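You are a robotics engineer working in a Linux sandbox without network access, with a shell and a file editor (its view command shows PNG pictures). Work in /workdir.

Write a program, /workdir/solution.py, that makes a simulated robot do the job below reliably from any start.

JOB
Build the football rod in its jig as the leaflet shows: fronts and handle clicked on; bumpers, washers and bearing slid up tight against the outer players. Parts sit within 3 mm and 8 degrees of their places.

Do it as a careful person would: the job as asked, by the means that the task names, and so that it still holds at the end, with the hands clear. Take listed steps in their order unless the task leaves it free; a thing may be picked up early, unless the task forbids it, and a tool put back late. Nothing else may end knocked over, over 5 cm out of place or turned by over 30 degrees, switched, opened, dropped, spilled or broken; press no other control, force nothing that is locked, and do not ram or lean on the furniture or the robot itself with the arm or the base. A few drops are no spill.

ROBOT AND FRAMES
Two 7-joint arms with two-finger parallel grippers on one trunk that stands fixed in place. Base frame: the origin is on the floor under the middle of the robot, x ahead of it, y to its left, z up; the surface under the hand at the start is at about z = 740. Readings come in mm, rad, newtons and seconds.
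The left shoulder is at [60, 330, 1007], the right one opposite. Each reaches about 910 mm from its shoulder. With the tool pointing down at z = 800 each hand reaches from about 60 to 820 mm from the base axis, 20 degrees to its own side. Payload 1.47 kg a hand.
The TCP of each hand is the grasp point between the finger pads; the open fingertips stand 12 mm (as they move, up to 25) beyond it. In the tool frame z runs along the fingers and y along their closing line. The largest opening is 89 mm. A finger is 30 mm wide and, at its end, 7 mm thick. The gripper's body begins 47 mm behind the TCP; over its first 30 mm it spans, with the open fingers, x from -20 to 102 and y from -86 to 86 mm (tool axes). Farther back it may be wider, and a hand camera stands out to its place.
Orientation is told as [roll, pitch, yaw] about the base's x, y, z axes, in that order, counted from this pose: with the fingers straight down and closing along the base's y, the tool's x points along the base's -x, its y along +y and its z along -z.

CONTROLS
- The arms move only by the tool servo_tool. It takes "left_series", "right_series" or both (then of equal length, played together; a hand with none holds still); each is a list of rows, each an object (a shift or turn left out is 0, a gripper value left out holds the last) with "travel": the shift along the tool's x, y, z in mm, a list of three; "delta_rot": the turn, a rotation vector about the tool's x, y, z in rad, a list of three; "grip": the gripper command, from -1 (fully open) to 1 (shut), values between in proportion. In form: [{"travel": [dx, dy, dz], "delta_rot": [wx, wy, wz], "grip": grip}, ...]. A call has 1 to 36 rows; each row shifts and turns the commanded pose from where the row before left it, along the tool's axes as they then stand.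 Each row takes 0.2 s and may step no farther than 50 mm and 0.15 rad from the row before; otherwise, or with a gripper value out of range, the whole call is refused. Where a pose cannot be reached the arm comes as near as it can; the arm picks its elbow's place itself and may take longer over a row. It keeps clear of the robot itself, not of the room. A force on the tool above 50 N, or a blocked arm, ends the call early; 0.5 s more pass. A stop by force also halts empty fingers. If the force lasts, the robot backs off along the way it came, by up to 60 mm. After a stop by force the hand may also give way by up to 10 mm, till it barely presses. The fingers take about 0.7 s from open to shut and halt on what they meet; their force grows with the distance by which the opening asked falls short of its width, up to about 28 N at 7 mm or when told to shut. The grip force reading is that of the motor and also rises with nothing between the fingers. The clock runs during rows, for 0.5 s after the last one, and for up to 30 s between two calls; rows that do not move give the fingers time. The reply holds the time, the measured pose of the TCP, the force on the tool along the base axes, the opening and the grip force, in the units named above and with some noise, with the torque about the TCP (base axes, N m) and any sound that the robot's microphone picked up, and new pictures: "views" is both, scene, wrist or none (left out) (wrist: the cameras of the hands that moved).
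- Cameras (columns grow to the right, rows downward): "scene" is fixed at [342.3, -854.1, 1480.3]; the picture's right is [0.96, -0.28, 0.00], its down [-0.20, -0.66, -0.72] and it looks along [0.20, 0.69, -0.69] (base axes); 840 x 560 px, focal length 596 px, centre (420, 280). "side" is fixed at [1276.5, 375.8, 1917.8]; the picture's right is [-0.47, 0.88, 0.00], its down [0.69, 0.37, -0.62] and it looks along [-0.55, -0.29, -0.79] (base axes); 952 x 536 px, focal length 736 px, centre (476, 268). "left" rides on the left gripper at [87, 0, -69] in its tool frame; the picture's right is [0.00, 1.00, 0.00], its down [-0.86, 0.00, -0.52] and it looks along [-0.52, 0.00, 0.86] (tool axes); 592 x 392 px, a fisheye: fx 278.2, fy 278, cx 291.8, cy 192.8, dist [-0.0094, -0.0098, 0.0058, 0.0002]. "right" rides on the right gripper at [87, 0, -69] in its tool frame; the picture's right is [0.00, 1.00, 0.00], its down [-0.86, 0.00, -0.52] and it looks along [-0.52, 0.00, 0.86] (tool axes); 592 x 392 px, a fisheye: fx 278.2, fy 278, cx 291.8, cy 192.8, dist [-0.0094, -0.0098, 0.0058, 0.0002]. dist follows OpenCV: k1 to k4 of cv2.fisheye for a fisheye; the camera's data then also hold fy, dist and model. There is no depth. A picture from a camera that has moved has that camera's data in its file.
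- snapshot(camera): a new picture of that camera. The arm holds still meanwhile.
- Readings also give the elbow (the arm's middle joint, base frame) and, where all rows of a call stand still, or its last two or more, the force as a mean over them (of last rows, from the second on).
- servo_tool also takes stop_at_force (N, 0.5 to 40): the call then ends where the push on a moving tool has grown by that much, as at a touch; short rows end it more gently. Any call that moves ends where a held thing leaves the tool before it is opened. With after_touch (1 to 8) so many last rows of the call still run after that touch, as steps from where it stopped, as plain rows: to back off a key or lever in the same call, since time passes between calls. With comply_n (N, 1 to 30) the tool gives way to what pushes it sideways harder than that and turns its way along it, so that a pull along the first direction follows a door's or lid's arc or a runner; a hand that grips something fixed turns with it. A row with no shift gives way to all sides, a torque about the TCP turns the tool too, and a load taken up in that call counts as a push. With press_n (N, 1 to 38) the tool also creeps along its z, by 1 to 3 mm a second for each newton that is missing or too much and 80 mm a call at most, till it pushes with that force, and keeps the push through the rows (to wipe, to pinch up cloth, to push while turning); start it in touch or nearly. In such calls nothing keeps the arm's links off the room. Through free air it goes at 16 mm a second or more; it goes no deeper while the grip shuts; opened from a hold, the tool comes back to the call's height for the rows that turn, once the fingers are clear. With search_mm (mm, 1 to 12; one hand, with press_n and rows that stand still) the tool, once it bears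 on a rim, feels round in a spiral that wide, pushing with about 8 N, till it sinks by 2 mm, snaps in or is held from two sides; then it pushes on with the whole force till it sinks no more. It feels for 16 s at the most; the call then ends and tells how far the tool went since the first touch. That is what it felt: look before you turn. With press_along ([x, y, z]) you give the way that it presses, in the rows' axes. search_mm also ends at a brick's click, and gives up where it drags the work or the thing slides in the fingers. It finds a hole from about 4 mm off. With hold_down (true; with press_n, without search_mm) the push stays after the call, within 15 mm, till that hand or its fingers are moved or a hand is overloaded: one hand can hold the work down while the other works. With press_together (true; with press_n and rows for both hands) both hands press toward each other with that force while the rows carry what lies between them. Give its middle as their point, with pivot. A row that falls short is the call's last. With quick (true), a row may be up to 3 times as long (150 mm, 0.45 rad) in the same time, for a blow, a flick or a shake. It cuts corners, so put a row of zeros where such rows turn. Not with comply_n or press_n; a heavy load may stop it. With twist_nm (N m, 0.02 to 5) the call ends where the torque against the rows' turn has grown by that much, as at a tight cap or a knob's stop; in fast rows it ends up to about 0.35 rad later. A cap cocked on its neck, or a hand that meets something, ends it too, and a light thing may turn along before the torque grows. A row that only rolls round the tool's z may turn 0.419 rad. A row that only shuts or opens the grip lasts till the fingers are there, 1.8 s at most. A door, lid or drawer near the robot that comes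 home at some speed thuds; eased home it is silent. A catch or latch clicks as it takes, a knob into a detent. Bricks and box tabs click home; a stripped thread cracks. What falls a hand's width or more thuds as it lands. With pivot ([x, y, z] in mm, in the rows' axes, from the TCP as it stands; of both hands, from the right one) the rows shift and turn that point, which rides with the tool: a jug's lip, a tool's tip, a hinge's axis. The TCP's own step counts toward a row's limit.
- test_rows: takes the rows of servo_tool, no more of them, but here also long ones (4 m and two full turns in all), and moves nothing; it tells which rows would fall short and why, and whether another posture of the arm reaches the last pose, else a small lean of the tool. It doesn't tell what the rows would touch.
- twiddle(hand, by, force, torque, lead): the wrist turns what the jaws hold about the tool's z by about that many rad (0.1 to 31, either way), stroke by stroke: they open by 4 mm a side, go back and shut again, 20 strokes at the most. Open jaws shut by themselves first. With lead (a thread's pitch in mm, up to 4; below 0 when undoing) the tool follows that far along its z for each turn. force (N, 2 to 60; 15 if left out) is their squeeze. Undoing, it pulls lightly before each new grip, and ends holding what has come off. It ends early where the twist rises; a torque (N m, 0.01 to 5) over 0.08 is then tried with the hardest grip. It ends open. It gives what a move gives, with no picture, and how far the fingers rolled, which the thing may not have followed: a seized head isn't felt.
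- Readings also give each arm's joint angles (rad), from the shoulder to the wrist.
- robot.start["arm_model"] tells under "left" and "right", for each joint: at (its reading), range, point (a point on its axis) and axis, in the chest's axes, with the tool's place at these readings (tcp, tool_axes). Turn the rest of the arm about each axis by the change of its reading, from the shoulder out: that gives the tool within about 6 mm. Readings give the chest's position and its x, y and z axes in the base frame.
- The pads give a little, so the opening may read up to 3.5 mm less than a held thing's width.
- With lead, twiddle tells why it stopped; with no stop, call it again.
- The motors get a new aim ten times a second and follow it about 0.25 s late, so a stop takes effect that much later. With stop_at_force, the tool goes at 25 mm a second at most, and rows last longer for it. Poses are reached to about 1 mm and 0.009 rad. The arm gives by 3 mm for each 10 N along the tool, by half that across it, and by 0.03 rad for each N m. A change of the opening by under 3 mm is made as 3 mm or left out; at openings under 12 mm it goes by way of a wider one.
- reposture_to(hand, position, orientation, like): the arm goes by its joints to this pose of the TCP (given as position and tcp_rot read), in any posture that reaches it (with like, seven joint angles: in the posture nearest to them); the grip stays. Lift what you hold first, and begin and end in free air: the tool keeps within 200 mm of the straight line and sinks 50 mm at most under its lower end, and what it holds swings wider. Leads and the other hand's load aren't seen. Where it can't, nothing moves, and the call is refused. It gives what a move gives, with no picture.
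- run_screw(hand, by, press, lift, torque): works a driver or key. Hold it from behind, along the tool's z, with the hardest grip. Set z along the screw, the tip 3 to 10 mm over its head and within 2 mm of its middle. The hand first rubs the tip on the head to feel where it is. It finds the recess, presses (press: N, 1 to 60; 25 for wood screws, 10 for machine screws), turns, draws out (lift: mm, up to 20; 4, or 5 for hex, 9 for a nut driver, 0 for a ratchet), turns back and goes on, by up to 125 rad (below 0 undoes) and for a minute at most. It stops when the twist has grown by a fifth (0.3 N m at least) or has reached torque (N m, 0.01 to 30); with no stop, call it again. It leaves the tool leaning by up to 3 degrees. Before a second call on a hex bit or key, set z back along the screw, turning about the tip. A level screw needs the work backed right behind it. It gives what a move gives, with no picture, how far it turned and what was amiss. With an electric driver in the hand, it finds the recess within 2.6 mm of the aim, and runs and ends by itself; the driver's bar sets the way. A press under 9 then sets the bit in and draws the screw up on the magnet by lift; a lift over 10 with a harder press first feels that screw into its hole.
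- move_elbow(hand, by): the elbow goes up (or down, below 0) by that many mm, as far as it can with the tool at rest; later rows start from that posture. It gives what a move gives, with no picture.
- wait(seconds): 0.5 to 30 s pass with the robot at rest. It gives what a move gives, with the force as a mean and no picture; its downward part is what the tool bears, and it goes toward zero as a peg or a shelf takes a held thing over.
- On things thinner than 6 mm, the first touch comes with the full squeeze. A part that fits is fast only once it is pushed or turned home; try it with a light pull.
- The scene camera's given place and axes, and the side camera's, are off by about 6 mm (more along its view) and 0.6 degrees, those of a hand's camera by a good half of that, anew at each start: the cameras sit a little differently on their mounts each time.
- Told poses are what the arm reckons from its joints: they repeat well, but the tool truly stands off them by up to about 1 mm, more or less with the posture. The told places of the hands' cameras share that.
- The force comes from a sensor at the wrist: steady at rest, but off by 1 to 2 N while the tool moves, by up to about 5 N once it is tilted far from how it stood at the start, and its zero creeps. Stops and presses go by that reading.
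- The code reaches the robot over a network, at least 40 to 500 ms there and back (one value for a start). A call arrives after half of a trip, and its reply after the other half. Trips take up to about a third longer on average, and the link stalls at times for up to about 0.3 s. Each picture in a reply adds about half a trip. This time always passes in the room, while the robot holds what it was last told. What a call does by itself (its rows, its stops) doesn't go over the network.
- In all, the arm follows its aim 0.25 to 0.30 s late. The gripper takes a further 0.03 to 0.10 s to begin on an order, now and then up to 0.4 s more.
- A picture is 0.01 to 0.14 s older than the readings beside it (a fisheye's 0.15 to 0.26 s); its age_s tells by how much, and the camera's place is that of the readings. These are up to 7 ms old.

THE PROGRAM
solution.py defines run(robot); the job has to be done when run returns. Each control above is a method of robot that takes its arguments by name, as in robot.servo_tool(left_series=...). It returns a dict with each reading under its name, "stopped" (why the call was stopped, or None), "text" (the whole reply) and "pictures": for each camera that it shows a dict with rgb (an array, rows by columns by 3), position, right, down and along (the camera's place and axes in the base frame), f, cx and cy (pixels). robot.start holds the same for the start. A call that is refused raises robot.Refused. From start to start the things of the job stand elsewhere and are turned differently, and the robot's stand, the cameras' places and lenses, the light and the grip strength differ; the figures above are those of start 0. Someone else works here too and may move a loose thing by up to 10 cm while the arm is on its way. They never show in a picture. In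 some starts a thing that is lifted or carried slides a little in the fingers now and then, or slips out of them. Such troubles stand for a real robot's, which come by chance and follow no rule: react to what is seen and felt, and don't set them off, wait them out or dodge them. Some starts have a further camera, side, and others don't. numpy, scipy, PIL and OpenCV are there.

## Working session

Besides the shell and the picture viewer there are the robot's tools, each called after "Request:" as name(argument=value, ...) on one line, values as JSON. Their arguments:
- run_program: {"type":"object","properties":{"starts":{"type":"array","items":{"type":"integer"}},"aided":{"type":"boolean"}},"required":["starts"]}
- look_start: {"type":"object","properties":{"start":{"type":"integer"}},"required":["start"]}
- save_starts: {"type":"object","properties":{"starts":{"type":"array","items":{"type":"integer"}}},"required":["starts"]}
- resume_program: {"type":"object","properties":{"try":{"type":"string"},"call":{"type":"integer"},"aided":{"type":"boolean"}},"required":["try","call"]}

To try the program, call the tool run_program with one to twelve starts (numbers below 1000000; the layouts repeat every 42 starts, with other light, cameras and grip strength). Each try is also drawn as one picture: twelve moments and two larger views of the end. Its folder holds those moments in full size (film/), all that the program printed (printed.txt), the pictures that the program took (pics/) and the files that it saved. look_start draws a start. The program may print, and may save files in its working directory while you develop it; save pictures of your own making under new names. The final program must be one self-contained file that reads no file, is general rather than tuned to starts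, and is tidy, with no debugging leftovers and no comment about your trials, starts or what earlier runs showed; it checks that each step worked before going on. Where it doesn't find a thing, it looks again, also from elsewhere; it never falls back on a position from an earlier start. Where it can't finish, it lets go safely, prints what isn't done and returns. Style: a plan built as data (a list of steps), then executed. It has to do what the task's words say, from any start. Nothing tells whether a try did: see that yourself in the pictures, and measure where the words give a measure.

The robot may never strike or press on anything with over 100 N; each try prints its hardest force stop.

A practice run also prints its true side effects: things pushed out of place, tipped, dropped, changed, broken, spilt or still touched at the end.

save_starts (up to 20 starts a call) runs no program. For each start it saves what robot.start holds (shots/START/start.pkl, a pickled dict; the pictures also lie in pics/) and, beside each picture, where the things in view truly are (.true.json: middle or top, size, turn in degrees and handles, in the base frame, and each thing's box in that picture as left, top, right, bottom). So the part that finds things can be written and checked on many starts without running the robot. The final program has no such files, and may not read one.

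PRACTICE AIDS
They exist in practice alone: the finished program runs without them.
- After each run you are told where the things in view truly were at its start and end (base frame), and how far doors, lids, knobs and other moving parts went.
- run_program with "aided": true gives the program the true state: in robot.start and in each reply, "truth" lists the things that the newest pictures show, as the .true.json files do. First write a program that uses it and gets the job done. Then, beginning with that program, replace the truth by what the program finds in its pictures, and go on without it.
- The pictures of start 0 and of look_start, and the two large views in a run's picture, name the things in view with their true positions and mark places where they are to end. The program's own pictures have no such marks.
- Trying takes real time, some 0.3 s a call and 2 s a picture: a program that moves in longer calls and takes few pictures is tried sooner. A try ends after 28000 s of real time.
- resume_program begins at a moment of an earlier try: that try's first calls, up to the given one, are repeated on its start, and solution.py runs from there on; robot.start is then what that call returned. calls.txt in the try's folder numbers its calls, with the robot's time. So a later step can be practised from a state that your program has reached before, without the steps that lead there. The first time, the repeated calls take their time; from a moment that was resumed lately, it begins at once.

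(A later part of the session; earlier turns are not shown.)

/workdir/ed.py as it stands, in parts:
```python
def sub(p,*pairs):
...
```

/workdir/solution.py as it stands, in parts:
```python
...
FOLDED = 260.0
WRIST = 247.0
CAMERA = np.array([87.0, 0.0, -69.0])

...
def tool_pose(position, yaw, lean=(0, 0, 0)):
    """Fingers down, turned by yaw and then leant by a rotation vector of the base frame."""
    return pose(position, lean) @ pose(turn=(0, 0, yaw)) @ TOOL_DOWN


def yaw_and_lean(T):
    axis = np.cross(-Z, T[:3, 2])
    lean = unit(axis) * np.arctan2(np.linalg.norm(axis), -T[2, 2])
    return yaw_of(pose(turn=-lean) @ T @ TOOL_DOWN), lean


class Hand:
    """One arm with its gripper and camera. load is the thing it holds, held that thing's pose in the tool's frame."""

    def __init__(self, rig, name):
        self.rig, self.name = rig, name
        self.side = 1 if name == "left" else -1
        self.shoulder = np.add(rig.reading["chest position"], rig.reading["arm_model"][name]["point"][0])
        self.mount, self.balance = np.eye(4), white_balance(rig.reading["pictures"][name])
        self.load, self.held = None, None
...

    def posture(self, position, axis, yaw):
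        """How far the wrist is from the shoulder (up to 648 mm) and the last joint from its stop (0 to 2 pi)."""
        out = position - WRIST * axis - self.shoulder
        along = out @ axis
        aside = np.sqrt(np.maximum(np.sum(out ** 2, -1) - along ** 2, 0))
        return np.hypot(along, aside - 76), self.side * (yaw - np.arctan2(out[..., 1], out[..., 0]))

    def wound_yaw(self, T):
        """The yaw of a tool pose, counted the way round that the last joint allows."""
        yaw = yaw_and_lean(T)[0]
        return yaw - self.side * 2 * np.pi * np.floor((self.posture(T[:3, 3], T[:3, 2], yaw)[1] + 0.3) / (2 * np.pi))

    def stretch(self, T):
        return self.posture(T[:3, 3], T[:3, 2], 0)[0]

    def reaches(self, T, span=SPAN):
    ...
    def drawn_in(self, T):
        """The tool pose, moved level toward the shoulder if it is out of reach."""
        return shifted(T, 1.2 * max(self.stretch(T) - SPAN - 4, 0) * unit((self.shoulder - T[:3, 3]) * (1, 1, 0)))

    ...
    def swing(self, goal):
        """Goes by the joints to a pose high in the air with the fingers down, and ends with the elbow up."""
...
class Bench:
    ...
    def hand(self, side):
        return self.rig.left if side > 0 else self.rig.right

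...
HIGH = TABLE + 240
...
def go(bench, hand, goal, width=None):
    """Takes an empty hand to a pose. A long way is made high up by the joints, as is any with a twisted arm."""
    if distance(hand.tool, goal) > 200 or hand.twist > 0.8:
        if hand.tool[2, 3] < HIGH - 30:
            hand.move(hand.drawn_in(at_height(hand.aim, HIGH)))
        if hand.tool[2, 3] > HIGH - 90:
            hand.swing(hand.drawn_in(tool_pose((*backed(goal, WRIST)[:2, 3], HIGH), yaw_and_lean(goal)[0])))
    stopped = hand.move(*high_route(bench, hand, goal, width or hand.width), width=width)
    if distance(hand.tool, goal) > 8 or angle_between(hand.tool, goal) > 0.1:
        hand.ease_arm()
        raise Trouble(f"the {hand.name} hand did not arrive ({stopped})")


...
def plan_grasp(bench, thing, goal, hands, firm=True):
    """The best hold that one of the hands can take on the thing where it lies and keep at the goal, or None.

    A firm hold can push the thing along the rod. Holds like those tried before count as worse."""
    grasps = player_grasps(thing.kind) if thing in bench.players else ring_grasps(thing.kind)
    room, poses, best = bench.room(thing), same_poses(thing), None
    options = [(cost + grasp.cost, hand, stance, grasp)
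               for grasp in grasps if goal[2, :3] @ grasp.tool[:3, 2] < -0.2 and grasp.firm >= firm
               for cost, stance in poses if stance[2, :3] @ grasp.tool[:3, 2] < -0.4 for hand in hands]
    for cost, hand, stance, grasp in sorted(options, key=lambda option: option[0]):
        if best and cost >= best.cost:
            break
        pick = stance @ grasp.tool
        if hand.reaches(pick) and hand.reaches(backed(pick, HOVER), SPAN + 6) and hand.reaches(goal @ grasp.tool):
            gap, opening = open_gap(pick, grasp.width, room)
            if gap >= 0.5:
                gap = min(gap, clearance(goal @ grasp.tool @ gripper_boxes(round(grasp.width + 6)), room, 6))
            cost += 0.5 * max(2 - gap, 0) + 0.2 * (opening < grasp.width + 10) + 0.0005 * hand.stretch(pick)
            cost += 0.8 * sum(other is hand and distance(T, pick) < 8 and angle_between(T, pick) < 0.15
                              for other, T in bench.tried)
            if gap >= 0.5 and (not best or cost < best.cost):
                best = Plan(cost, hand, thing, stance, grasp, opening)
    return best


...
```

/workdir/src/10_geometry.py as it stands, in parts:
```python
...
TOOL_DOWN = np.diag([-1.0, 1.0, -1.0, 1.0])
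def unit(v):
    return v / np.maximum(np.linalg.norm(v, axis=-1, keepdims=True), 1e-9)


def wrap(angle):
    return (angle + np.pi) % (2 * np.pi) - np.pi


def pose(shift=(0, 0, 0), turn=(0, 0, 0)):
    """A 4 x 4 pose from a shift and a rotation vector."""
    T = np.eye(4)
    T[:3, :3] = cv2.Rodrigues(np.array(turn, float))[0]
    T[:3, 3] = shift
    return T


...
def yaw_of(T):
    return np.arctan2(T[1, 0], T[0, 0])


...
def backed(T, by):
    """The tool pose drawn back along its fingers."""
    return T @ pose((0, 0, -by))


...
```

```bash
cd /workdir && cat src/60_steps.py src/70_plan.py
```

```text
# ---------------------------------------------------------------- pushing

class Push:
    """Drives a hand along a straight line against resistance, though the arm bends aside under load."""

    def __init__(self, hand, way, line=None):
        self.hand, self.way, self.zero = hand, way, hand.force
        self.line = hand.tool if line is None else line
        self.snaps, self.stopped = hand.rig.snaps, None

    @property
    def snapped(self):
        return self.hand.rig.snaps > self.snaps

    @property
    def gone(self):
        return (self.hand.tool[:3, 3] - self.line[:3, 3]) @ self.way

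    @property
    def force(self):
        return (self.zero - self.hand.force) @ self.way

    @property
    def over(self):
        """Whether something has snapped in or slipped out."""
        return self.snapped or "left the tool" in (self.stopped or "")

    def step(self, by, **options):
        hand = self.hand
        aside = 0.6 * (self.line[:3, 3] - hand.tool[:3, 3]) + 0.2 * (hand.force - self.zero)
        aim = pose(turn=0.6 * turn_of(self.line @ inverse(hand.tool))) @ hand.aim
        aim[:3, 3] = hand.aim[:3, 3] + aside + (by - aside @ self.way) * self.way
        self.stopped = hand.move(aim, step=max(2.0, abs(by) / 7), **options)

    def advance(self, length, most):
        """Goes on till it has gone that far, pushes with that force, or something snaps in or slips."""
        by = 3.0
        for _ in range(60):
            before, left = self.gone, length - self.gone
            if left < 0.5 or self.force > most or self.over:
                return
            by = min(by, left + 0.5, 1 + (most - self.force) / 4 if by <= 3 else by)
            self.step(by, **({"stop_at_force": 6} if by > 4 else {}))
            by = float(np.clip(2.5 * (self.gone - before), 3, 45))

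    def coax(self, length):
        """Goes on that far with little force, wriggling the load free where it catches."""
        for radius in (0.8, 1.4, 2.0, 1.4, 2.0):
            self.advance(length, 5)
            if self.gone > length - 2 or self.over:
                return
            self.ease_off()
            self.stopped = wriggle(self.hand, radius, self.way)

    def ease_off(self):
        for _ in range(8):
            if self.force > 1.5:
                self.step(-min(0.4 * self.force + 0.5, 8))


# ---------------------------------------------------------------- the players

NUDGES = [(0, 0), (0, 0), (1.2, 0), (-1.2, 0), (0, 1.2), (0, -1.2), (2.2, 0), (-2.2, 0)]


def lay_half(bench, kind, goal, above, seated):
    """Lays a half on the goal from that far above; it is to go down to within seated. Returns the hand and the half."""
    hand = fetch(bench, bench.loose(kind), goal, bench.rig.hands)
    thing = hand.load
    for _ in range(2):
        carry(bench, hand, shifted(goal, 21 * Z))
        seen = bench.drift(look_at_load(bench, hand)) @ goal
        lose_check(bench, hand, lower(hand, seen, above, 3, 10))
        for radius in (1.2, 2.2, 3.2):
            if thing.pose[2, 3] - seen[2, 3] > seated:
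                lose_check(bench, hand, wriggle(hand, radius, -Z))
        if thing.pose[2, 3] - seen[2, 3] <= seated:
            let_go(hand, 35)
            return hand, thing
    raise Trouble(f"the {kind.name} does not go down into its place")


def check_half(bench, view, thing, goal):
    goal_here = bench.drift(view) @ goal
    fit = bench.fit(thing, [view], goal_here, (2, 2, 1.5, 0.03, 0.03, 0.03))
    ends = [(-55, 0, 7), (55, 0, 7), (GROOVE, TORSO, 7)]
    off = np.abs(apply(fit.pose, ends) - apply(goal_here, ends)).max(0)
    if fit.agreement < 0.5 or np.any(off > (2.2, 2.2, 4)):
        search(bench, thing, goal)
        raise Trouble(f"the {thing.kind.name} does not lie in its place")
    thing.pose = goal


def seat_back(bench, nest):
    goal = bench.jig.pose @ pose((0, nest, BED))
    if all(thing.loose or distance(thing.pose, goal) > 1 for thing in bench.players):
        hand, back = lay_half(bench, BACK, goal, 12, 3.5)
        check_half(bench, hand.look(), back, goal)
        back.loose = False


def press_chest(hand, goal, along):
    """Presses with shut fingers on the front at the goal, that far toward its head."""
    yaw, lean = yaw_and_lean(hand.tool)
    tops = [pad_pose(apply(goal, (along, 0, HALF + 1)), yaw, share * lean, 0) for share in (0, 0.5, 1)]
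    top = next((T for T in tops if hand.reaches(T)), tops[-1])
    hand.move(shifted(top, 20 * Z), width=0)
    hand.settle(shifted(top, 7 * Z), 0.8)
    push = Push(hand, -Z)
    push.step(11, stop_at_force=4)
    push.advance(14, 45)
    push.ease_off()
    hand.move(shifted(hand.aim, 35 * Z), width=50)


def click_front(bench, nest):
    goal, snaps = bench.jig.pose @ pose((0, nest, BED + HALF)), bench.rig.snaps
    hand, front = lay_half(bench, FRONT, goal, 8, 2.4)
    for along in (10, 20, 0):
        if bench.rig.snaps == snaps:
            check_half(bench, hand.look(), front, goal)
            press_chest(hand, goal, along)
    if bench.rig.snaps == snaps:
        raise Trouble("the front did not click")
    front.pose, front.loose = goal, False


# ---------------------------------------------------------------- the rod

Sight = namedtuple("Sight", "view y hole roll")
Place = namedtuple("Place", "side y facing")  # where a hand holds the rod, and to which end of it its camera points
BESIDE_HOLES = [Place(side, y + side * off, -side) for side, y in zip((1, -1), HOLES[1:]) for off in (60, 48, 75, 90)]
BESIDE_PLAYERS = [Place(side, y - side * off, side) for side, y in zip((1, -1), HOLES[::2]) for off in (60, 48, 72)]
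NEAR_ENDS = [Place(side, side * out, -side)
             for out in (330, 310, 290, 350, 270, *range(190, 60, -20)) for side in (1, -1)]


def rod_holds(bench, goal, places):
    """For both hands, tool poses in the rod's frame, each at the first of its places that will do."""
    rod, room, holds = bench.rod, bench.room(bench.rod), {}
    for high, lean, (side, y, facing) in product((15, 19, 22), (0.3, 0.4, 0.2, 0.5, 0.1, 0, 0.6, 0.7, -0.2), places):
        hand, hold = bench.hand(side), backed(tool_pose((0, y, 0), -facing * np.pi / 2, -lean * Y), high)
        if hand not in holds and all(hand.reaches(T @ hold) and clearance(T @ hold @ gripper_boxes(26), room, 3) > 0.5
                                     for T in (rod.pose, goal)):
            holds[hand] = hold
    if len(holds) < 2:
        for front in bench.loose(FRONT):
            if front.pose is not None and clearance(front.pose @ FRONT.boxes, rod.pose @ ROD.boxes) < 25:
                relay(bench, front)
        find_strayed_rod(bench)
        raise Trouble("the hands cannot take hold of the rod")
    return {hand: holds[hand] for hand in bench.rig.hands}


def fit_rod(bench, view, T, y, sigma):
    """Fits the rod about its point y. It starts from several places, since a reflection can pass for the outline."""
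    starts = [T @ pose(across * X) for across in np.array([0, -1.2, 1.2]) * sigma[0]]
    return max((bench.fit(bench.rod, [view], starts, sigma, radii, T @ pose(y * Y))
                for radii in ((10, 6, 3, 2)[sigma[0] < 2:], (3, 2, 2))), key=lambda fit: fit.agreement)


def sight_rod(bench, hand, T, sigma):
    """Looks at the rod, expected at T, before a hand: the view, the middle of its hole and its roll (nan if none)."""
    view, y = hand.look(), HOLES[1 if hand.side > 0 else 2]
    up = -hand.tool[:3, 2] @ T[:3, :3]
    lean = pose(turn=np.arctan2(up[0], up[2]) * Y)
    fit = fit_rod(bench, view, T @ lean, y, sigma)
    seen = fit.pose @ inverse(lean)
    score, shift, roll = find_hole(view, seen, y)
    if score < (0.38 if fit.agreement > 0.35 else 0.5):
        shift, roll = 0, np.nan
    return Sight(view, y, apply(seen, (0, y + shift, 0)), roll)


def hover_over_rod(bench, goal, places):
    """Brings both hands over the rod and returns their holds."""
    holds = rod_holds(bench, goal, places)
    for hand, hold in holds.items():
        go(bench, hand, backed(bench.rod.pose @ hold, 40), 36)
    return holds


def sight_holes(bench):
    """Corrects the rod's pose by the holes before the two hands, and returns their roll."""
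    left, right = (sight_rod(bench, hand, bench.rod.pose, (3, 0, 0.5, 0.002, 0, 0.01)) for hand in bench.rig.hands)
    bench.rod.pose = rod_through(left.hole, right.hole, np.mean(HOLES[1:]))
    return (left.roll + right.roll) / 2


def take_rod(bench, holds):
    rig, rod = bench.rig, bench.rod
    rig.move({hand: [hand.aim] for hand in holds}, width=27)
    rig.settle({hand: backed(rod.pose @ hold, 24) for hand, hold in holds.items()}, 0.8)
    rig.move({hand: [backed(hand.aim, -24)] for hand in holds}, 8, stop_at_force=5)
    if all(distance(hand.tool, rod.pose @ hold) < 3.5 for hand, hold in holds.items()):
        rig.grip(rig.hands, 0)
        if all(11 < hand.width < 19 for hand in rig.hands):
            for hand in rig.hands:
                hand.load, hand.held = rod, inverse(hand.tool) @ rod.pose
            return
        rig.grip(rig.hands, 27)
    rig.move({hand: [backed(hand.aim, HOVER)] for hand in holds})
    find_strayed_rod(bench)
    raise Trouble("the fingers did not get round the rod")


def move_rod(bench, poses):
    """Moves the rod through the poses with both hands, and raises if one of them has lost it."""
    rig = bench.rig
    stopped = rig.move({hand: [T @ inverse(hand.held) for T in poses] for hand in rig.hands}, 18)
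    if "left the tool" in (stopped or "") or any(not 11 < hand.width < 19 for hand in rig.hands):
        raise Trouble("the rod is not in both hands")


def carry_rod(bench, goal):
    """Lifts the rod over all that is in the way and brings it over the goal."""
    height = max(TABLE + 86, bench.rod.pose[2, 3] + 20)
    move_rod(bench, [at_height(bench.rod.pose, height), at_height(goal, height), shifted(goal, 16 * Z)])


def lower_rod(bench, targets):
    """Lowers the rod till it touches. True if the hands got down to their targets."""
    rig = bench.rig
    rig.settle({hand: shifted(T, 13 * Z) for hand, T in targets.items()}, 0.5)
    rig.move({hand: [shifted(hand.aim, -15 * Z)] for hand in targets}, 2.5, stop_at_force=5)
    move_rod(bench, [])
    return all(hand.tool[2, 3] - T[2, 3] < 3 for hand, T in targets.items())


def leave_rod(bench, goal):
    rig = bench.rig
    for hand in rig.hands:
        hand.load = None
    rig.grip(rig.hands, 30)
    rig.move({hand: [backed(hand.aim, 40)] for hand in rig.hands}, 20)
    bench.rod.pose = goal


def on_rest(bench):
    return shifted(bench.rest.pose, ROD_ON_REST * Z)


def return_rod(bench, turn, places):
    """Takes the rod at those places and lays it on its rest, turned by that much."""
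    goal = on_rest(bench) @ pose(turn=turn * Y)
    take_rod(bench, hover_over_rod(bench, goal, places))
    carry_rod(bench, goal)
    lower_rod(bench, {hand: goal @ inverse(hand.held) for hand in bench.rig.hands})
    leave_rod(bench, on_rest(bench))


def recover_rod(bench):
    """Brings a rod that has strayed back to its rest, and sees whether it has knocked a back out of its nest."""
    find_strayed_rod(bench)
    if distance(bench.rod.pose, on_rest(bench)) > 6:
        return_rod(bench, 0, NEAR_ENDS)
    for back in [thing for thing in bench.players if not thing.loose]:
        back.loose = True
        with suppress(Trouble):
            check_half(bench, look_at(bench, back.pose[:3, 3], 150), back, back.pose)
            back.loose = False
    for nest in NESTS:
        seat_back(bench, nest)


def take_rod_holes_up(bench, goal):
    """Takes the rod with its holes near the top. A rod that has rolled is first turned on its rest, bit by bit."""
    for turns_made in range(9):
        holds, roll = hover_over_rod(bench, goal, BESIDE_HOLES), sight_holes(bench)
        if abs(roll) < 0.4:
            return take_rod(bench, holds)
        if np.isnan(roll) and turns_made == 0:
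            recover_rod(bench)
        else:
            return_rod(bench, -0.4 if roll > 0 else 0.4, BESIDE_HOLES)
    raise Trouble("the holes of the rod do not come to the top")


def hole_misses(bench, goal, sights):
    """How far each hole that was seen is from its place on the rod at the goal."""
    if any(np.isnan(sight.roll) for sight in sights):
        raise Trouble("a hole of the rod is not where it should be")
    return np.array([apply(bench.drift(sight.view) @ goal, sight.y * Y) - sight.hole for sight in sights])


def seat_rod(bench, goal, sight, slack):
    """Lays the held rod on the goal, aiming by what each hand sights before it. A roll within the slack is left."""
    hands = bench.rig.hands
    carry_rod(bench, goal)
    for nudge in NUDGES:
        sights = [sight(bench, hand, hand.tool @ hand.held, (0.3, 0, 1.5, 0.005, 0, 0.005)) for hand in hands]
        misses, roll = hole_misses(bench, goal, sights), np.mean([seen.roll for seen in sights])
        misses[:, 1] = misses[:, 1].mean()
        for hand, miss in zip(hands, misses):
            hand.held = inverse(shifted(hand.tool, miss)) @ goal @ pose(turn=roll * (abs(roll) > slack) * Y)
        if lower_rod(bench, {hand: goal @ pose((*nudge, 0)) @ inverse(hand.held) for hand in hands}):
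            return leave_rod(bench, goal)
        move_rod(bench, [shifted(goal, 16 * Z)])
    raise Trouble("the rod does not go down into its place")


def lay_rod(bench):
    goal = bench.jig.pose @ ROD_IN_JIG
    if distance(bench.rod.pose, on_rest(bench)) > 6 or bench.loose(BACK):
        recover_rod(bench)
    take_rod_holes_up(bench, goal)
    seat_rod(bench, goal, sight_rod, 0.06)
    sights = [sight_rod(bench, hand, goal, (1, 0, 2, 0.005, 0, 0.005)) for hand in bench.rig.hands]
    if np.any(np.abs(hole_misses(bench, goal, sights)) > (3, 3, 5)):
        raise Trouble("the rod does not lie over the pins")
    bench.rod.loose = False


# ---------------------------------------------------------------- the rod with its players on

def outer_hole(side):
    return HOLES[0 if side > 0 else 2]


def outer_player(rod, side):
    return rod @ pose((-GROOVE, outer_hole(side), 0))


def in_nest(bench, view, side):
    """Whether a picture shows the outer player on that side lying in its nest."""
    goal = outer_player(bench.drift(view) @ bench.jig.pose @ ROD_IN_JIG, side)
    fit = fit_pose([view], FRONT.solids, goal, (2, 2, 2, 0.02, 0.02, 0.02), (6, 3, 2))
    return fit.agreement > 0.5 and distance(fit.pose, goal) < 3.5


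def fit_player(view, rod, side, starts, sigma):
    """Finds an outer player: where the rod passes through it, and how far it is rolled from the rod's given pose."""
    fit = best_fit([view], FRONT.solids, starts, np.maximum(sigma, (0, 3, 0, 0, 0.12, 0)), (12, 8, 5, 3, 2, 2))
    if fit.agreement < 0.5:
        raise Trouble("a player on the rod is not to be seen")
    return Sight(view, outer_hole(side), apply(fit.pose, GROOVE * X), turn_of(inverse(rod) @ fit.pose)[1])


def sight_player(bench, hand, T, sigma):
    return fit_player(hand.look(), T, hand.side, outer_player(T, hand.side), sigma)


def keep_seated(bench):
    """Lays the rod with its players back into the nests if it has been lifted out of them."""
    goal = bench.rod.pose = bench.jig.pose @ ROD_IN_JIG
    views = {side: look_at(bench, outer_player(goal, side)[:3, 3], 190, hands=[bench.hand(side)]) for side in (1, -1)}
    if all(in_nest(bench, view, side) for side, view in views.items()):
        return
    sights, height = [], TABLE + RIM + HALF
    for side, view in views.items():
        scan = Scan(view, outer_player(goal, side)[:3, 3], (90, 50), height + 7, 60)
        starts = [T for _, T in scan.run(FRONT.solids, askew(0.35, 0.05, height), "orange")[:3]]
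        sights.append(fit_player(view, goal, side, [*starts, outer_player(goal, side)], (4, 4, 5, 0.03, 0.12, 0.05)))
    left, right = sights
    bench.rod.pose = rod_through(left.hole, right.hole, HOLES[1]) @ pose(turn=(left.roll + right.roll) / 2 * Y)
    take_rod(bench, hover_over_rod(bench, goal, BESIDE_PLAYERS))
    seat_rod(bench, goal, sight_player, 0.02)


# ---------------------------------------------------------------- the fittings

PROBES = [(0, 0), (0, -1.8), (0, 1.8), (1.8, 0), (-1.8, 0), (0, 0), (0, -3.4), (0, 3.4)]


def on_rod(rod, side, out):
    """The pose of a fitting that far out along one end of the rod, its leading end toward the players."""
    return rod @ pose((0, side * out, 0), (0, 0, np.pi * (side > 0)))


def out_of(rod, side, T):
    return side * apply(inverse(rod), T[:3, 3])[1]


def seat_of(kind, side):
    """How far out from the rod's middle a fitting belongs."""
    if kind is HANDLE:
        return ROD_END - 6.5
    stack = (BUMPER, WASHER, BEARING)
    inner = sum(2 * other.half_length for other in stack[:stack.index(kind)])
    return side * outer_hole(side) + TORSO + inner + kind.half_length


def start_on_rod(bench, hand):
    """Gets the load over the rod's end. Returns the push that does it and how far out that began."""
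    thing, side, rod = hand.load, hand.side, bench.rod
    entry = ROD_END + thing.kind.half_length
    for x, z in PROBES:
        carry(bench, hand, on_rod(rod.pose, side, entry + 22))
        view = look_at_load(bench, hand)
        fit = fit_rod(bench, view, rod.pose, side * ROD_END, (2, 2, 0.5, 0, 0, 0.003))
        if fit.agreement < 0.36:
            raise Trouble("the rod's end is not where it should be")
        start = on_rod(fit.pose, side, entry + 4) @ pose((x, 0, z)) @ inverse(hand.held)
        lose_check(bench, hand, hand.settle(start))
        push = Push(hand, -side * rod.pose[:3, 1], start)
        push.step(13, stop_at_force=9 if thing.kind in (BEARING, HANDLE) else 4)
        if push.gone <= 8 and not push.over and thing.kind is not WASHER:
            push.stopped = wriggle(hand, 1.4, push.way)
        if push.gone <= 8 and not push.over:
            push.step(-8 - push.gone)
        if push.gone > 8 or push.over:
            return push, entry + 4
    raise Trouble(f"the {thing.kind.name} does not go over the rod's end")


def slide_home(push, kind, length):
    """Slides a fitting that far and then up tight, or till it snaps in."""
    push.advance(length - 4, 40)
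    if not push.snapped and push.gone > length - 6:
        push.advance(length + 4, 45 if kind is HANDLE else push.force + 5)


def thread(bench, kind, side):
    """Puts a fitting on one end of the rod and slides it as far as the hand can go. Returns it."""
    hand, rod = bench.hand(side), bench.rod
    fetch(bench, bench.loose(kind), on_rod(rod.pose, side, ROD_END + kind.half_length + 22), [hand])
    thing = hand.load
    push, out = start_on_rod(bench, hand)
    length, room = out - seat_of(kind, side), bench.room(thing, rod)
    opened, palm = gripper_boxes(round(hand.width + 9)), gripper_boxes(round(hand.width))[6:]
    free = next((d - 5 for d in np.arange(14, length, 2)
                 if clearance(shifted(push.line, d * push.way) @ opened, room, 1) < 0
                 or clearance(shifted(push.line, d * push.way) @ palm, bench.boxes(among=[rod]), 3) < 2), None)
    push.coax(min(length - 8, free or length))
    if free is None:
        slide_home(push, kind, length)
    else:
        push.advance(free, 40)
    push.ease_off()
    thing.pose, thing.loose = on_rod(rod.pose, side, out - push.gone), False
    let_go(hand)
    return thing


def shove(bench, thing, side):
    """Pushes a fitting along the rod to its place from behind, with the fingers astride the rod."""
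    hand, rod, kind = bench.hand(side), bench.rod, thing.kind
    out, width = out_of(rod.pose, side, thing.pose), 12.5 if kind is HANDLE else 21
    astride = on_rod(np.eye(4), side, out + kind.half_length + 19) @ pad_pose((0, 0, -7), -np.pi / 2, (0, 0, 0), width)
    travel(bench, hand, backed(rod.pose @ astride, HOVER), width)
    fit = fit_rod(bench, hand.look(), rod.pose, side * out, (2, 0, 0.5, 0, 0, 0.003))
    start = (fit.pose if fit.agreement > 0.45 else rod.pose) @ astride
    hand.settle(backed(start, 28))
    hand.move(backed(hand.aim, -28), step=7, stop_at_force=2.5)
    if distance(hand.tool, start) > 3:
        hand.move(backed(hand.aim, HOVER))
        raise Trouble("the fingers did not get astride the rod")
    push = Push(hand, -side * rod.pose[:3, 1], start)
    slide_home(push, kind, out + 4 - seat_of(kind, side))
    push.ease_off()
    thing.pose = on_rod(rod.pose, side, min(out, out + 4 - push.gone))
    hand.grip(2 * kind.radius + 10)
    hand.move(shifted(hand.aim, -3 * push.way), shifted(hand.aim, HOVER * Z - 3 * push.way), step=20)


def sight_fitting(bench, view, kind, side, out):
    """How far out a picture shows a fitting that was left at out, or None. It may sit cocked on the rod's tip."""
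    rod, seat = bench.drift(view) @ bench.rod.pose, seat_of(kind, side)
    near, anywhere = ([on_rod(rod, side, at) for at in outs]
                      for outs in (out + 1.5 * np.arange(-1, 4), np.arange(seat, ROD_END + kind.half_length, 4)))
    cocked = [on_rod(rod, side, ROD_END - deep) @ pose(turn=tilt * X) @ pose(-kind.half_length * Y)
              for tilt, deep in product((-0.4, 0, 0.4), (3, 9))]
    square, tilted = (1, 2, 0.5, 0.02, 0, 0.02), (1, 2, 2.5, 0.1, 0, 0.1)
    for starts, sigma, radii, least in ((near, square, (3, 2, 2), 0.6), (anywhere, square, (6, 3, 2), 0.6),
                                        (cocked, tilted, (8, 6, 3, 2), 0.72), (near, square, (6, 3, 2), 0.48)):
        fits = [fit_pose([view], kind.solids, T, sigma, radii, bench.boxes(*bench.fittings)) for T in starts]
        for fit in sorted(fits, key=lambda fit: -fit.agreement):
            found = out_of(rod, side, fit.pose) + (starts is cocked) * kind.radius * abs(fit.pose[2, 1])
            if fit.agreement > least and found > seat - 1.6:
                doubtful = kind is WASHER and (found < seat + 10 or fit.agreement < 0.6)  # any edge is half a washer
                if not doubtful or bare_from(view, rod, side * (found + kind.half_length)):
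                    return found
    return None


def gap_of(bench, thing, side):
    """Looks down at a fitting on the rod and returns how far it is from its place."""
    rod, kind = bench.rod, thing.kind
    out, seat = out_of(rod.pose, side, thing.pose), seat_of(kind, side)
    for yaws in ((np.pi, 0), (0, np.pi)):
        view = look_at(bench, thing.pose[:3, 3], 150, yaws, hands=[bench.hand(side)])
        if out < seat + 20 and kind is not HANDLE and not in_nest(bench, view, side):
            raise Trouble("the players do not lie in their nests")
        found = sight_fitting(bench, view, kind, side, out)
        if found is not None:
            thing.pose = on_rod(rod.pose, side, found)
            return found - seat
    thing.loose = True
    search(bench, thing, thing.pose)
    raise Trouble(f"the {kind.name} is not on the rod")


def threaded(bench, kind, side):
    """The fitting of that kind that is on that end of the rod, or None."""
    return next((thing for thing in bench.fittings
                 if thing.kind is kind and not thing.loose and out_of(bench.rod.pose, side, thing.pose) > 0), None)


def fit_ring(bench, kind, side):
    thing = threaded(bench, kind, side) or thread(bench, kind, side)
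    for allowed in (1.2, 1.8, 2.3):
        if gap_of(bench, thing, side) < allowed:
            return
        shove(bench, thing, side)
    raise Trouble(f"the {kind.name} does not go up tight")


def click_handle(bench):
    snaps = bench.rig.snaps
    handle = threaded(bench, HANDLE, -1) or thread(bench, HANDLE, -1)
    for _ in range(3):
        if bench.rig.snaps == snaps:
            gap_of(bench, handle, -1)
            shove(bench, handle, -1)
    if bench.rig.snaps == snaps:
        raise Trouble("the handle did not click")


# ---------------------------------------------------------------- the plan

LEFT, RIGHT = 1, -1
ATTEMPTS = 10
Step = namedtuple("Step", "name action arguments remedy", defaults=[None])  # the remedy goes before each new attempt
PLAN = [
    Step("find the jig", find_jig, ()),
    Step("measure the jig and learn the cameras", measure_jig, (), find_jig),
    Step("find the rack and the rod", find_rack_and_rod, ()),
    Step("find the backs", find_players, (BACK, RIGHT)),
    Step("find the fronts", find_players, (FRONT, LEFT)),
    Step("lay the left back in its nest", seat_back, (NESTS[0],)),
    Step("lay the middle back in its nest", seat_back, (NESTS[1],)),
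    Step("lay the right back in its nest", seat_back, (NESTS[2],)),
    Step("lay the rod over the pins", lay_rod, ()),
    Step("click the right front on", click_front, (NESTS[2],)),
    Step("click the middle front on", click_front, (NESTS[1],)),
    Step("click the left front on", click_front, (NESTS[0],)),
    Step("slide the left bumper on", fit_ring, (BUMPER, LEFT), keep_seated),
    Step("slide the right bumper on", fit_ring, (BUMPER, RIGHT), keep_seated),
    Step("slide the left washer on", fit_ring, (WASHER, LEFT), keep_seated),
    Step("slide the right washer on", fit_ring, (WASHER, RIGHT), keep_seated),
    Step("slide the bearing on", fit_ring, (BEARING, RIGHT), keep_seated),
    Step("click the handle on", click_handle, (), keep_seated),
    Step("see that the right side is still tight", fit_ring, (BEARING, RIGHT), keep_seated),
    Step("see that the left side is still tight", fit_ring, (WASHER, LEFT), keep_seated),
]


def empty_hands(bench):
    """Sets what a hand holds down on the free table, or else lowers it where it is till it touches, and lets go."""
    rig = bench.rig
    for hand in rig.hands:
        if hand.load and hand.lost_load:
            hand.load = None
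        if hand.load not in (None, bench.rod):
            with suppress(Exception):
                put_aside(bench, hand)
    holding = [hand for hand in rig.hands if hand.load]
    if holding:
        rig.move({hand: [shifted(hand.aim, -120 * Z)] for hand in holding}, 5, stop_at_force=4)
        for hand in holding:
            hand.load = None
        rig.grip(holding, max(hand.width for hand in holding) + 12)
        rig.move({hand: [backed(hand.aim, HOVER)] for hand in holding}, 20)


def perform(bench, step):
    """Does a step, trying again from what is then seen if it goes wrong. False if it stays undone."""
    for attempt in range(ATTEMPTS):
        try:
            if attempt and step.remedy:
                step.remedy(bench)
            step.action(bench, *step.arguments)
            return True
        except Exception as trouble:
            print(f"{step.name}: {trouble}")
            empty_hands(bench)
    return False


def run(robot):
    bench = Bench(robot)
    undone = list(PLAN)
    while undone and perform(bench, undone[0]):
        undone.pop(0)
    for hand in bench.rig.hands:
        with suppress(Exception):
            park(bench, hand)
    print("Not done: " + "; ".join(step.name for step in undone) if undone else "The football rod is built.")
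```

```bash
cd /workdir && cat m80.py m79.py x_172.py mkdev.py ed.py
```

```text
from dv2 import *
rows=[]
for f in glob.glob('/workdir/runs/0[23]*/dev.pkl'):
    try: J=pickle.load(open(f,'rb'))['joints']
    except Exception: continue
    for n,name,T,q,el in J:
        side=1 if name=='left' else -1;sh=np.array([60,330*side,1007.]);axis=T[:3,2];yaw,lean=yaw_and_lean(T)
        out=T[:3,3]-WRIST*axis-sh;al=out@axis;st=np.hypot(al,np.sqrt(out@out-al**2)-76);be=np.arctan2(out[1],out[0])
        pitch=np.arctan2(out[2],np.hypot(*out[:2]))-np.arccos(np.clip((351**2-297**2+st**2)/(702*st),-1,1))
        fo=np.array([np.cos(pitch)*np.cos(be),np.cos(pitch)*np.sin(be),np.sin(pitch)])@pose(turn=lean)[:3,:3]
        c=wrap(np.arctan2(fo[1],fo[0])-be)
        rows.append((np.linalg.norm(lean),abs(q[2]),q[5],wrap(side*(yaw-be)-np.pi-q[6]),wrap(side*(yaw-be-c)-np.pi-q[6]),c,st))
R=np.array(rows);print(len(R))
for lo,hi in ((0,.1),(.1,.35),(.35,.6),(.6,1),(1,1.5)):
  for tw in (.3,.8):
    m=(R[:,0]>=lo)&(R[:,0]<hi)&(R[:,1]<tw)&(R[:,2]>0)
    print(lo,hi,tw,m.sum(),'old',np.percentile(abs(R[m,3]),[50,95,99.5]).round(2),'new',np.percentile(abs(R[m,4]),[50,95,99.5]).round(2),'corr',np.percentile(abs(R[m,5]),[50,95,99.5]).round(2))
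print('j6<0:',(R[:,2]<0).sum(),np.percentile(abs(R[R[:,2]<0,5]),[5,25,50,75]).round(2))
"""offline: what fetch would do with a fallen ring"""
from rv import *
import time,sys,multiprocessing as mp
def job(a):
    run,n,kind,att,x,y=a
    R=Run(run);n=max(k for k in R.v if k<=n);b=R.bench(n);t=next(t for t in b.fittings if t.kind.name==kind and (t.pose is None or t.pose[2,3]<790 or kind=='bumper'));k=t.kind
    t.pose=grounded(k,flat_pose(x,y,TABLE,att[1])@pose(turn=att[0]*X));hand=b.hand(-1);t0=time.time()
    if clearance(t.pose@k.boxes,b.boxes(t),1)<0: return f'{a} x'
    goal=on_rod(b.rod.pose,-1,ROD_END+k.half_length+22);s=''
    for i in range(9):
        p=plan_grasp(b,t,goal,[hand])
        if p: s+=f' grasp {yaw_and_lean(p.grasp.tool)[1][0]:.1f}';break
        for sp in free_spots(b,t,resting_attitudes(t)):
            p=plan_grasp(b,t,shifted(sp,DROP*Z),b.rig.hands,firm=False)
            if p and (distance(sp,t.pose)>20 or angle_between(sp,t.pose)>.3): break
            p=None
        if p: s+=f' relay({p.hand.name[0]} {yaw_and_lean(p.grasp.tool)[1][0]:.1f} axis z {sp[2,1]:.1f})';t.pose=sp;continue
        h=min(b.rig.hands,key=lambda h:np.linalg.norm(t.pose[:3,3]-h.shoulder));st=next(rake_strokes(b,h,t),None)
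        if st is None: s+=' STUCK';break
        t.pose=shifted(t.pose,st[1]*(.97 if lies_flat(t) else .88));s+=f' rake{t.pose[:2,3].round().astype(int).tolist()}'
    return f'{a[0]} {a[2]} {np.round(att,1)} {x},{y}:{s} ({time.time()-t0:.0f}s)'
if __name__=='__main__':
  cv2.setNumThreads(1);F=(-np.pi/2,0)
  with mp.Pool(2) as p:
    for r in p.imap(job,eval(sys.argv[1])): print(r,flush=True)

_Bench3=Bench
def Bench(robot):
    b=_Bench3(robot);_N[0]=423
    w=b.loose(WASHER)[0]
    w.pose=grounded(WASHER,pose((402,-32.7,742),-np.pi/2*X))
    for h in b.rig.hands: h.aim=h.tool;h.yaw=h.wound_yaw(h.aim)
    return b
def practise(bench):
    w=bench.loose(WASHER)[0]
    for i in range(12):
        try:
            if w.pose is None: search(bench,w,pose((400,-30,742)))
            if lies_flat(w):
                relay(bench,w);print('RESULT '+('flat' if lies_flat(w) else 'upright'))
            else:
                spot=flat_pose(420+25*(i%3),-140+30*i,TABLE+26,i)@pose(turn=-0.7*X)
                p=plan_grasp(bench,w,spot,bench.rig.hands,firm=False);take(bench,p);carry(bench,p.hand,shifted(spot,10*Z));let_go(p.hand);search(bench,w,spot)
        except Trouble as t:
            print(f'practise: {t}');empty_hands(bench)
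_s=Step('practise',practise,());_i=15;PLAN.insert(_i,_s);_PLAN.insert(_i,_s)
"""mkdev.py [stop=N] [resume=run:step] [extra=file]: builds a logging solution.py"""
import sys,glob,pickle
s=''.join(open(f).read() for f in sorted(glob.glob('/workdir/src/[0-9]*.py')))+open('/workdir/devlog.py').read()
for a in sys.argv[1:]:
    k,v=a.split('=')
    if k=='stop': s+=f'_STOP={v}\n'
    if k=='extra': s+=open(v).read()
    if k=='resume':
        r,i=v.split(':');d=glob.glob('/workdir/runs/'+r.replace('.','_start') if '.' in r else f'/workdir/runs/{r}_*')[0];st=pickle.load(open(glob.glob(d+'/**/dev.pkl',recursive=True)[0],'rb'))['states'][int(i)]
        s+=f'_RESUME=({int(i)-(int(r[:3])<=37)},{st!r})\n';print('resume',d,'call',st[0])
open('/workdir/solution.py','w').write(s);compile(s,'s','exec')
def sub(p,*pairs):
    import glob
    p=glob.glob(f'/workdir/src/{p}_*')[0] if p.isdigit() else p
    s=open(p).read()
    for a,b in zip(pairs[::2],pairs[1::2]):
        if isinstance(a,tuple):
            assert s.count(a[0])==1,(p,a,s.count(a[0]))
            i=s.index(a[0]);j=s.index(a[1],i+1) if a[1] else len(s);s=s[:i]+b+s[j:]
        else:
            assert s.count(a)==1,(p,a,s.count(a));s=s.replace(a,b)
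    open(p,'w').write(s)
```

```bash
cd /workdir && cp -r src src_bak_038 && grep -n "def wrap" -A3 src/10_geometry.py && grep -n "posture(" src/*.py *.py | grep -v solution.py && cat > /tmp/e1.py <<'EOF'
from ed import sub
sub('30',
'WRIST = 247.0\n', 'UPPER_ARM, FOREARM, WRIST = 297.0, 351.0, 247.0\n',
('def yaw_and_lean(T):', 'class Hand:'),
'''def lean_of(axis):
    about = np.cross(-Z, axis)
    return unit(about) * np.arctan2(np.linalg.norm(about), -axis[2])


def yaw_and_lean(T):
    lean = lean_of(T[:3, 2])
    return yaw_of(pose(turn=-lean) @ T @ TOOL_DOWN), lean


''',
('    def posture(self, position, axis, yaw):', '    def wound_yaw'),
'''    def wrist(self, position, axis):
        """The wrist's distance from the shoulder (up to 648 mm), its bearing, and how far the tool's lean winds it."""
        out = position - WRIST * axis - self.shoulder
        along = out @ axis
        stretch = np.hypot(along, np.sqrt(np.maximum(np.sum(out ** 2, -1) - along ** 2, 0)) - 76)
        x, y, z = np.moveaxis(out, -1, 0)
        bend = np.arccos(np.minimum((FOREARM ** 2 - UPPER_ARM ** 2 + stretch ** 2) / (2 * FOREARM * stretch), 1))
        bearing, pitch = np.arctan2(y, x), np.arctan2(z, np.hypot(x, y)) - bend
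        forearm = np.stack([np.cos(pitch) * np.cos(bearing), np.cos(pitch) * np.sin(bearing), np.sin(pitch)], -1)
        forearm = forearm @ pose(turn=lean_of(axis))[:3, :3]
        return stretch, bearing, wrap(np.arctan2(forearm[..., 1], forearm[..., 0]) - bearing)

    def posture(self, position, axis, yaw):
        """How far the wrist is from the shoulder and the last joint from its stop (0 to 2 pi)."""
        stretch, bearing, winding = self.wrist(position, axis)
        return stretch, self.side * (yaw - bearing - winding)

    def winding(self, T):
        return self.wrist(T[:3, 3], T[:3, 2])[2]

''',
'        return self.posture(T[:3, 3], T[:3, 2], 0)[0]\n', '        return self.wrist(T[:3, 3], T[:3, 2])[0]\n')
sub('40',
'''            hand.swing(hand.drawn_in(tool_pose((*backed(goal, WRIST)[:2, 3], HIGH), yaw_and_lean(goal)[0])))
''',
'''            yaw = yaw_and_lean(goal)[0] - hand.winding(goal)
            hand.swing(hand.drawn_in(tool_pose((*backed(goal, WRIST)[:2, 3], HIGH), yaw)))
''')
sub('50',
'''            cost += 0.8 * sum(other is hand''',
'''            cost += 0.8 * sum(max(abs(hand.winding(T)) - 0.6, 0) for T in (pick, goal @ grasp.tool))
            cost += 0.8 * sum(other is hand''')
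EOF
PYTHONPATH=. python /tmp/e1.py && cat dv2.py | head -30 && cat rv.py | head -60
```

```text
25:def wrap(angle):
26-    return (angle + np.pi) % (2 * np.pi) - np.pi
27-
28-
src/30_hands.py:91:    def posture(self, position, axis, yaw):
src/30_hands.py:101:        return yaw - self.side * 2 * np.pi * np.floor((self.posture(T[:3, 3], T[:3, 2], yaw)[1] + 0.3) / (2 * np.pi))
src/30_hands.py:104:        return self.posture(T[:3, 3], T[:3, 2], 0)[0]
src/30_hands.py:107:        stretch, turn = self.posture(T[:3, 3], T[:3, 2], self.wound_yaw(T))
src/30_hands.py:142:        like = [-self.side * np.arctan2(out[1], out[0]), 0, 0, 2, 0, 1.2, self.posture(goal[:3, 3], -Z, yaw)[1] - np.pi]
src/40_bench.py:112:        stretch, turn = hand.posture(np.dstack([GRID, heights]), T[:3, 2], yaw)
from dv import load,save,truth,glob,json,pickle
import glob as _g
for f in sorted(_g.glob('/workdir/src/[0-9]*.py')): exec(compile(open(f).read(),f,'exec'))
def draw(view,fit,s=2,gain=1.4):
    im=cv2.resize(np.clip(view.rgb*gain,0,255).astype(np.uint8),None,fx=s,fy=s,interpolation=cv2.INTER_CUBIC);k=0
    for v,pts,pix,acr,w in fit.matches:
        m=fit.miss[k:k+len(w)];k+=len(w)
        if v is view:
            for p,ww,mm in zip(pix+acr*m[:,None],w,m):
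                cv2.circle(im,tuple(int(q) for q in (p+.5)*s),1 if s>2 else 0,(0,255,0) if ww>.3 and abs(mm)<1 else (255,0,255),-1)
    return im
ML,MR=np.load('/workdir/tmp/M0l.npy'),np.load('/workdir/tmp/M0r.npy')
def V0(run,n):
    f=glob.glob(f'/workdir/runs/{run}_start0/pics/{n:03d}_*.png')[0];p=load(f);return View(p,white_balance(load(f"/workdir/shots/0/pics/000_{f.split("_")[-1]}")),ML if 'left' in f else MR if 'right' in f else np.eye(4))
def grid(v,cx,cy,z,hx,hy,s=6,step=10,gain=1.8):
    A,B=np.meshgrid(np.arange(hx,-hx,-1/s),np.arange(hy,-hy,-1/s),indexing='ij')
    im=np.clip(v.sample(v.pixels(np.stack([cx+A,cy+B,np.full_like(A,z)],-1)))*gain,0,255).astype(np.uint8)
    for a in np.arange(-hx//step*step+step,hx,step): im[int((hx-a)*s),::4]=(255,0,0) if a==0 else (255,255,0)
    for b in np.arange(-hy//step*step+step,hy,step): im[::4,int((hy-b)*s)]=(255,0,0) if b==0 else (255,255,0)
    return im
def tile(ims,cols,f='/workdir/tmp/a.png'):
    h=max(i.shape[0] for i in ims)+3;w=max(i.shape[1] for i in ims)+3
    ims=[cv2.copyMakeBorder(np.ascontiguousarray(i),0,h-i.shape[0],0,w-i.shape[1],0) for i in ims]
    while len(ims)%cols: ims.append(np.zeros_like(ims[0]))
    save(f,np.vstack([np.hstack(ims[i:i+cols]) for i in range(0,len(ims),cols)]))
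CAM=pose((87,0,-69));CAM[:3,:3]=np.array([[0,1,0],[-.8556,0,-.5177],[-.5177,0,.8556]]).T
def VW(run,n,w):
    v=V0(run,n);v.tool=v.told@inverse(CAM);v.blockers=list(v.tool@finger_boxes(w));return v
def wire(im,v,boxes,s,col=(0,255,255)):
    for B in boxes:
"""views of a run by call number"""
from dv2 import *
from sb import crop
class _R: pass
class Run:
    def __init__(s,r):
        s.d=glob.glob(f'/workdir/runs/{r}_*' if '.' not in r else '/workdir/runs/'+r.replace('.','_start'))[0];s.p=pickle.load(open(glob.glob(s.d+'/**/dev.pkl',recursive=True)[0],'rb'))
        fs=sorted((f for f in glob.glob(s.d+'/pics/*.png') if not f.split('/')[-1].startswith('000')),key=lambda f:int(f.split('/')[-1].split('_')[0]))
        s.v={v[0]:(f,v) for f,v in zip(fs[-len(s.p['views']):],s.p['views'])}
    def view(s,n):
        f,(n,name,w,tool,mount,bal,things,held)=s.v[n];v=View(load(f),bal,mount,tool@finger_boxes(w));v.tool=tool;v.held=held;v.file=f;return v
    def bench(s,n):
        r=_R();r.start=pickle.load(open('/workdir/shots/0/start.pkl','rb'));b=Bench(r)
        for t,(k,p) in zip([*b.parts,b.jig,b.rack,b.rest,b.leaflet],s.v[n][1][6]): t.pose=p
        return b
    def show(s,ns,cols=3,sc=1,gain=1.3): tile([cv2.putText(img(s.view(n),sc,gain),str(n),(5,16),0,.6,(255,255,0),1) for n in ns],cols)
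if __name__=='__main__':
    import sys;Run(sys.argv[1]).show([int(a) for a in sys.argv[4:]],int(sys.argv[2]),float(sys.argv[3]))
```

```bash
cd /workdir && sed -i "s|if p: s+=f' relay({p.hand.name\[0\]} {yaw_and_lean(p.grasp.tool)\[1\]\[0\]:.1f} axis z {sp\[2,1\]:.1f})'|if p: s+=f' relay({p.hand.name[0]} {yaw_and_lean(p.grasp.tool)[1][0]:.1f} axis z {sp[2,1]:.1f} wind {p.hand.winding(p.stance@p.grasp.tool):.1f} {p.hand.winding(sp@p.grasp.tool):.1f} st {p.hand.stretch(p.stance@p.grasp.tool):.0f})'|" m79.py && timeout 560 python m79.py "[('037.172',450,'washer',F,x,y) for x,y in ((402,-33),(420,-140),(445,-110),(470,-80),(380,-300),(450,-480),(400,200),(560,-560),(330,0),(650,-400))]"
```

```text
037.172 washer [-1.6  0. ] 402,-33: relay(l 0.5 axis z 0.0 wind -0.5 -0.8 st 496) grasp 0.0 (9s)
037.172 washer [-1.6  0. ] 420,-140: relay(l 0.5 axis z 0.0 wind -0.5 -0.8 st 544) grasp 0.0 (8s)
037.172 washer [-1.6  0. ] 445,-110: relay(l 0.5 axis z 0.0 wind -0.6 -0.8 st 522) grasp 0.0 (8s)
037.172 washer [-1.6  0. ] 470,-80: relay(l 0.5 axis z 0.0 wind -0.4 -0.8 st 562) grasp 0.0 (7s)
037.172 washer [-1.6  0. ] 380,-300: relay(r 0.5 axis z 0.0 wind -0.5 0.9 st 376) grasp 0.0 (7s)
037.172 washer [-1.6  0. ] 450,-480: relay(r 0.5 axis z 0.0 wind -0.5 0.9 st 443) grasp 0.0 (6s)
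037.172 washer [-1.6  0. ] 400,200: relay(l 0.5 axis z 0.0 wind 0.5 -0.8 st 408) grasp 0.0 (7s)
037.172 washer [-1.6  0. ] 560,-560: relay(r 0.5 axis z 0.0 wind -0.5 0.9 st 515) grasp 0.0 (6s)
037.172 washer [-1.6  0. ] 330,0: relay(l 0.5 axis z 0.0 wind -0.5 -0.8 st 449) grasp 0.0 (9s)
037.172 washer [-1.6  0. ] 650,-400: relay(r 1.3 axis z -1.0 wind 0.1 0.3 st 560) relay(l 0.5 axis z 0.0 wind -0.5 -0.8 st 496) grasp 0.0 (20s)
```

```bash
cd /workdir && python mkdev.py resume=037.172:16 extra=x_172.py stop=17 && awk 'length>120' src/*.py
```

```text
resume /workdir/runs/037_start172 call 402
```

Request:
resume_program(try="037_start172", call=423)

```text
start 172: the program ran to its end; ended at 1856 s after 393 calls; force stops 0; side effects: none; picture: runs/039_start172/film.png
truly, at the start (base frame, mm): player back middle [380.0, -258.0, 747.0], turned -99.0 degrees; player back middle [367.0, -478.0, 747.0], turned 101.0 degrees; player back middle [576.0, -336.0, 747.0], turned 75.0 degrees; football rod middle [788.0, -100.0, 772.0], turned 178.0 degrees; rod washer middle [693.0, 73.0, 764.0], turned -175.0 degrees; rod bumper middle [697.0, 23.0, 763.0], turned -175.0 degrees; rod bumper middle [703.0, -41.0, 763.0], turned -175.0 degrees; rod washer middle [707.0, -91.0, 764.0], turned -175.0 degrees; rod bearing middle [712.0, -146.0, 767.0], turned -175.0 degrees; player front middle [509.0, 195.0, 747.0], turned -64.0 degrees; player front middle [697.0, 215.0, 747.0], turned 152.0 degrees; player front middle [633.0, 340.0, 747.0], turned -108.0 degrees; rod handle middle [721.0, -261.0, 764.0], turned -175.0 degrees; fittings rack middle [708.0, -116.0, 749.0], turned -85.0 degrees
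truly, at the end (base frame, mm): player back middle [582.0, 121.0, 789.0], turned -90.0 degrees; player back middle [582.0, -249.0, 789.0], turned -90.0 degrees; player back middle [582.0, -64.0, 789.0], turned -90.0 degrees; football rod middle [596.0, -174.0, 796.0], turned 180.0 degrees; rod washer middle [596.0, -294.0, 795.0], turned 180.0 degrees; rod bumper middle [596.0, 150.0, 795.0], turned 180.0 degrees; rod bumper middle [596.0, -279.0, 795.0], turned 180.0 degrees; rod washer middle [596.0, 165.0, 795.0], turned 180.0 degrees; rod bearing middle [713.0, -146.0, 767.0], turned -176.0 degrees; player front middle [582.0, -249.0, 803.0], turned -91.0 degrees; player front middle [582.0, 121.0, 803.0], turned -90.0 degrees; player front middle [582.0, -64.0, 803.0], turned -90.0 degrees; rod handle middle [721.0, -261.0, 764.0], turned -176.0 degrees
#441 RESULT upright
#481 RESULT flat
#500 RESULT flat
#524 RESULT upright
#573 RESULT upright
#617 RESULT upright
#654 RESULT upright
#667 the washer slipped out of the fingers
#766 no washer can be taken hold of
#816 slide the bearing on; click the handle on; see that the right side is
```

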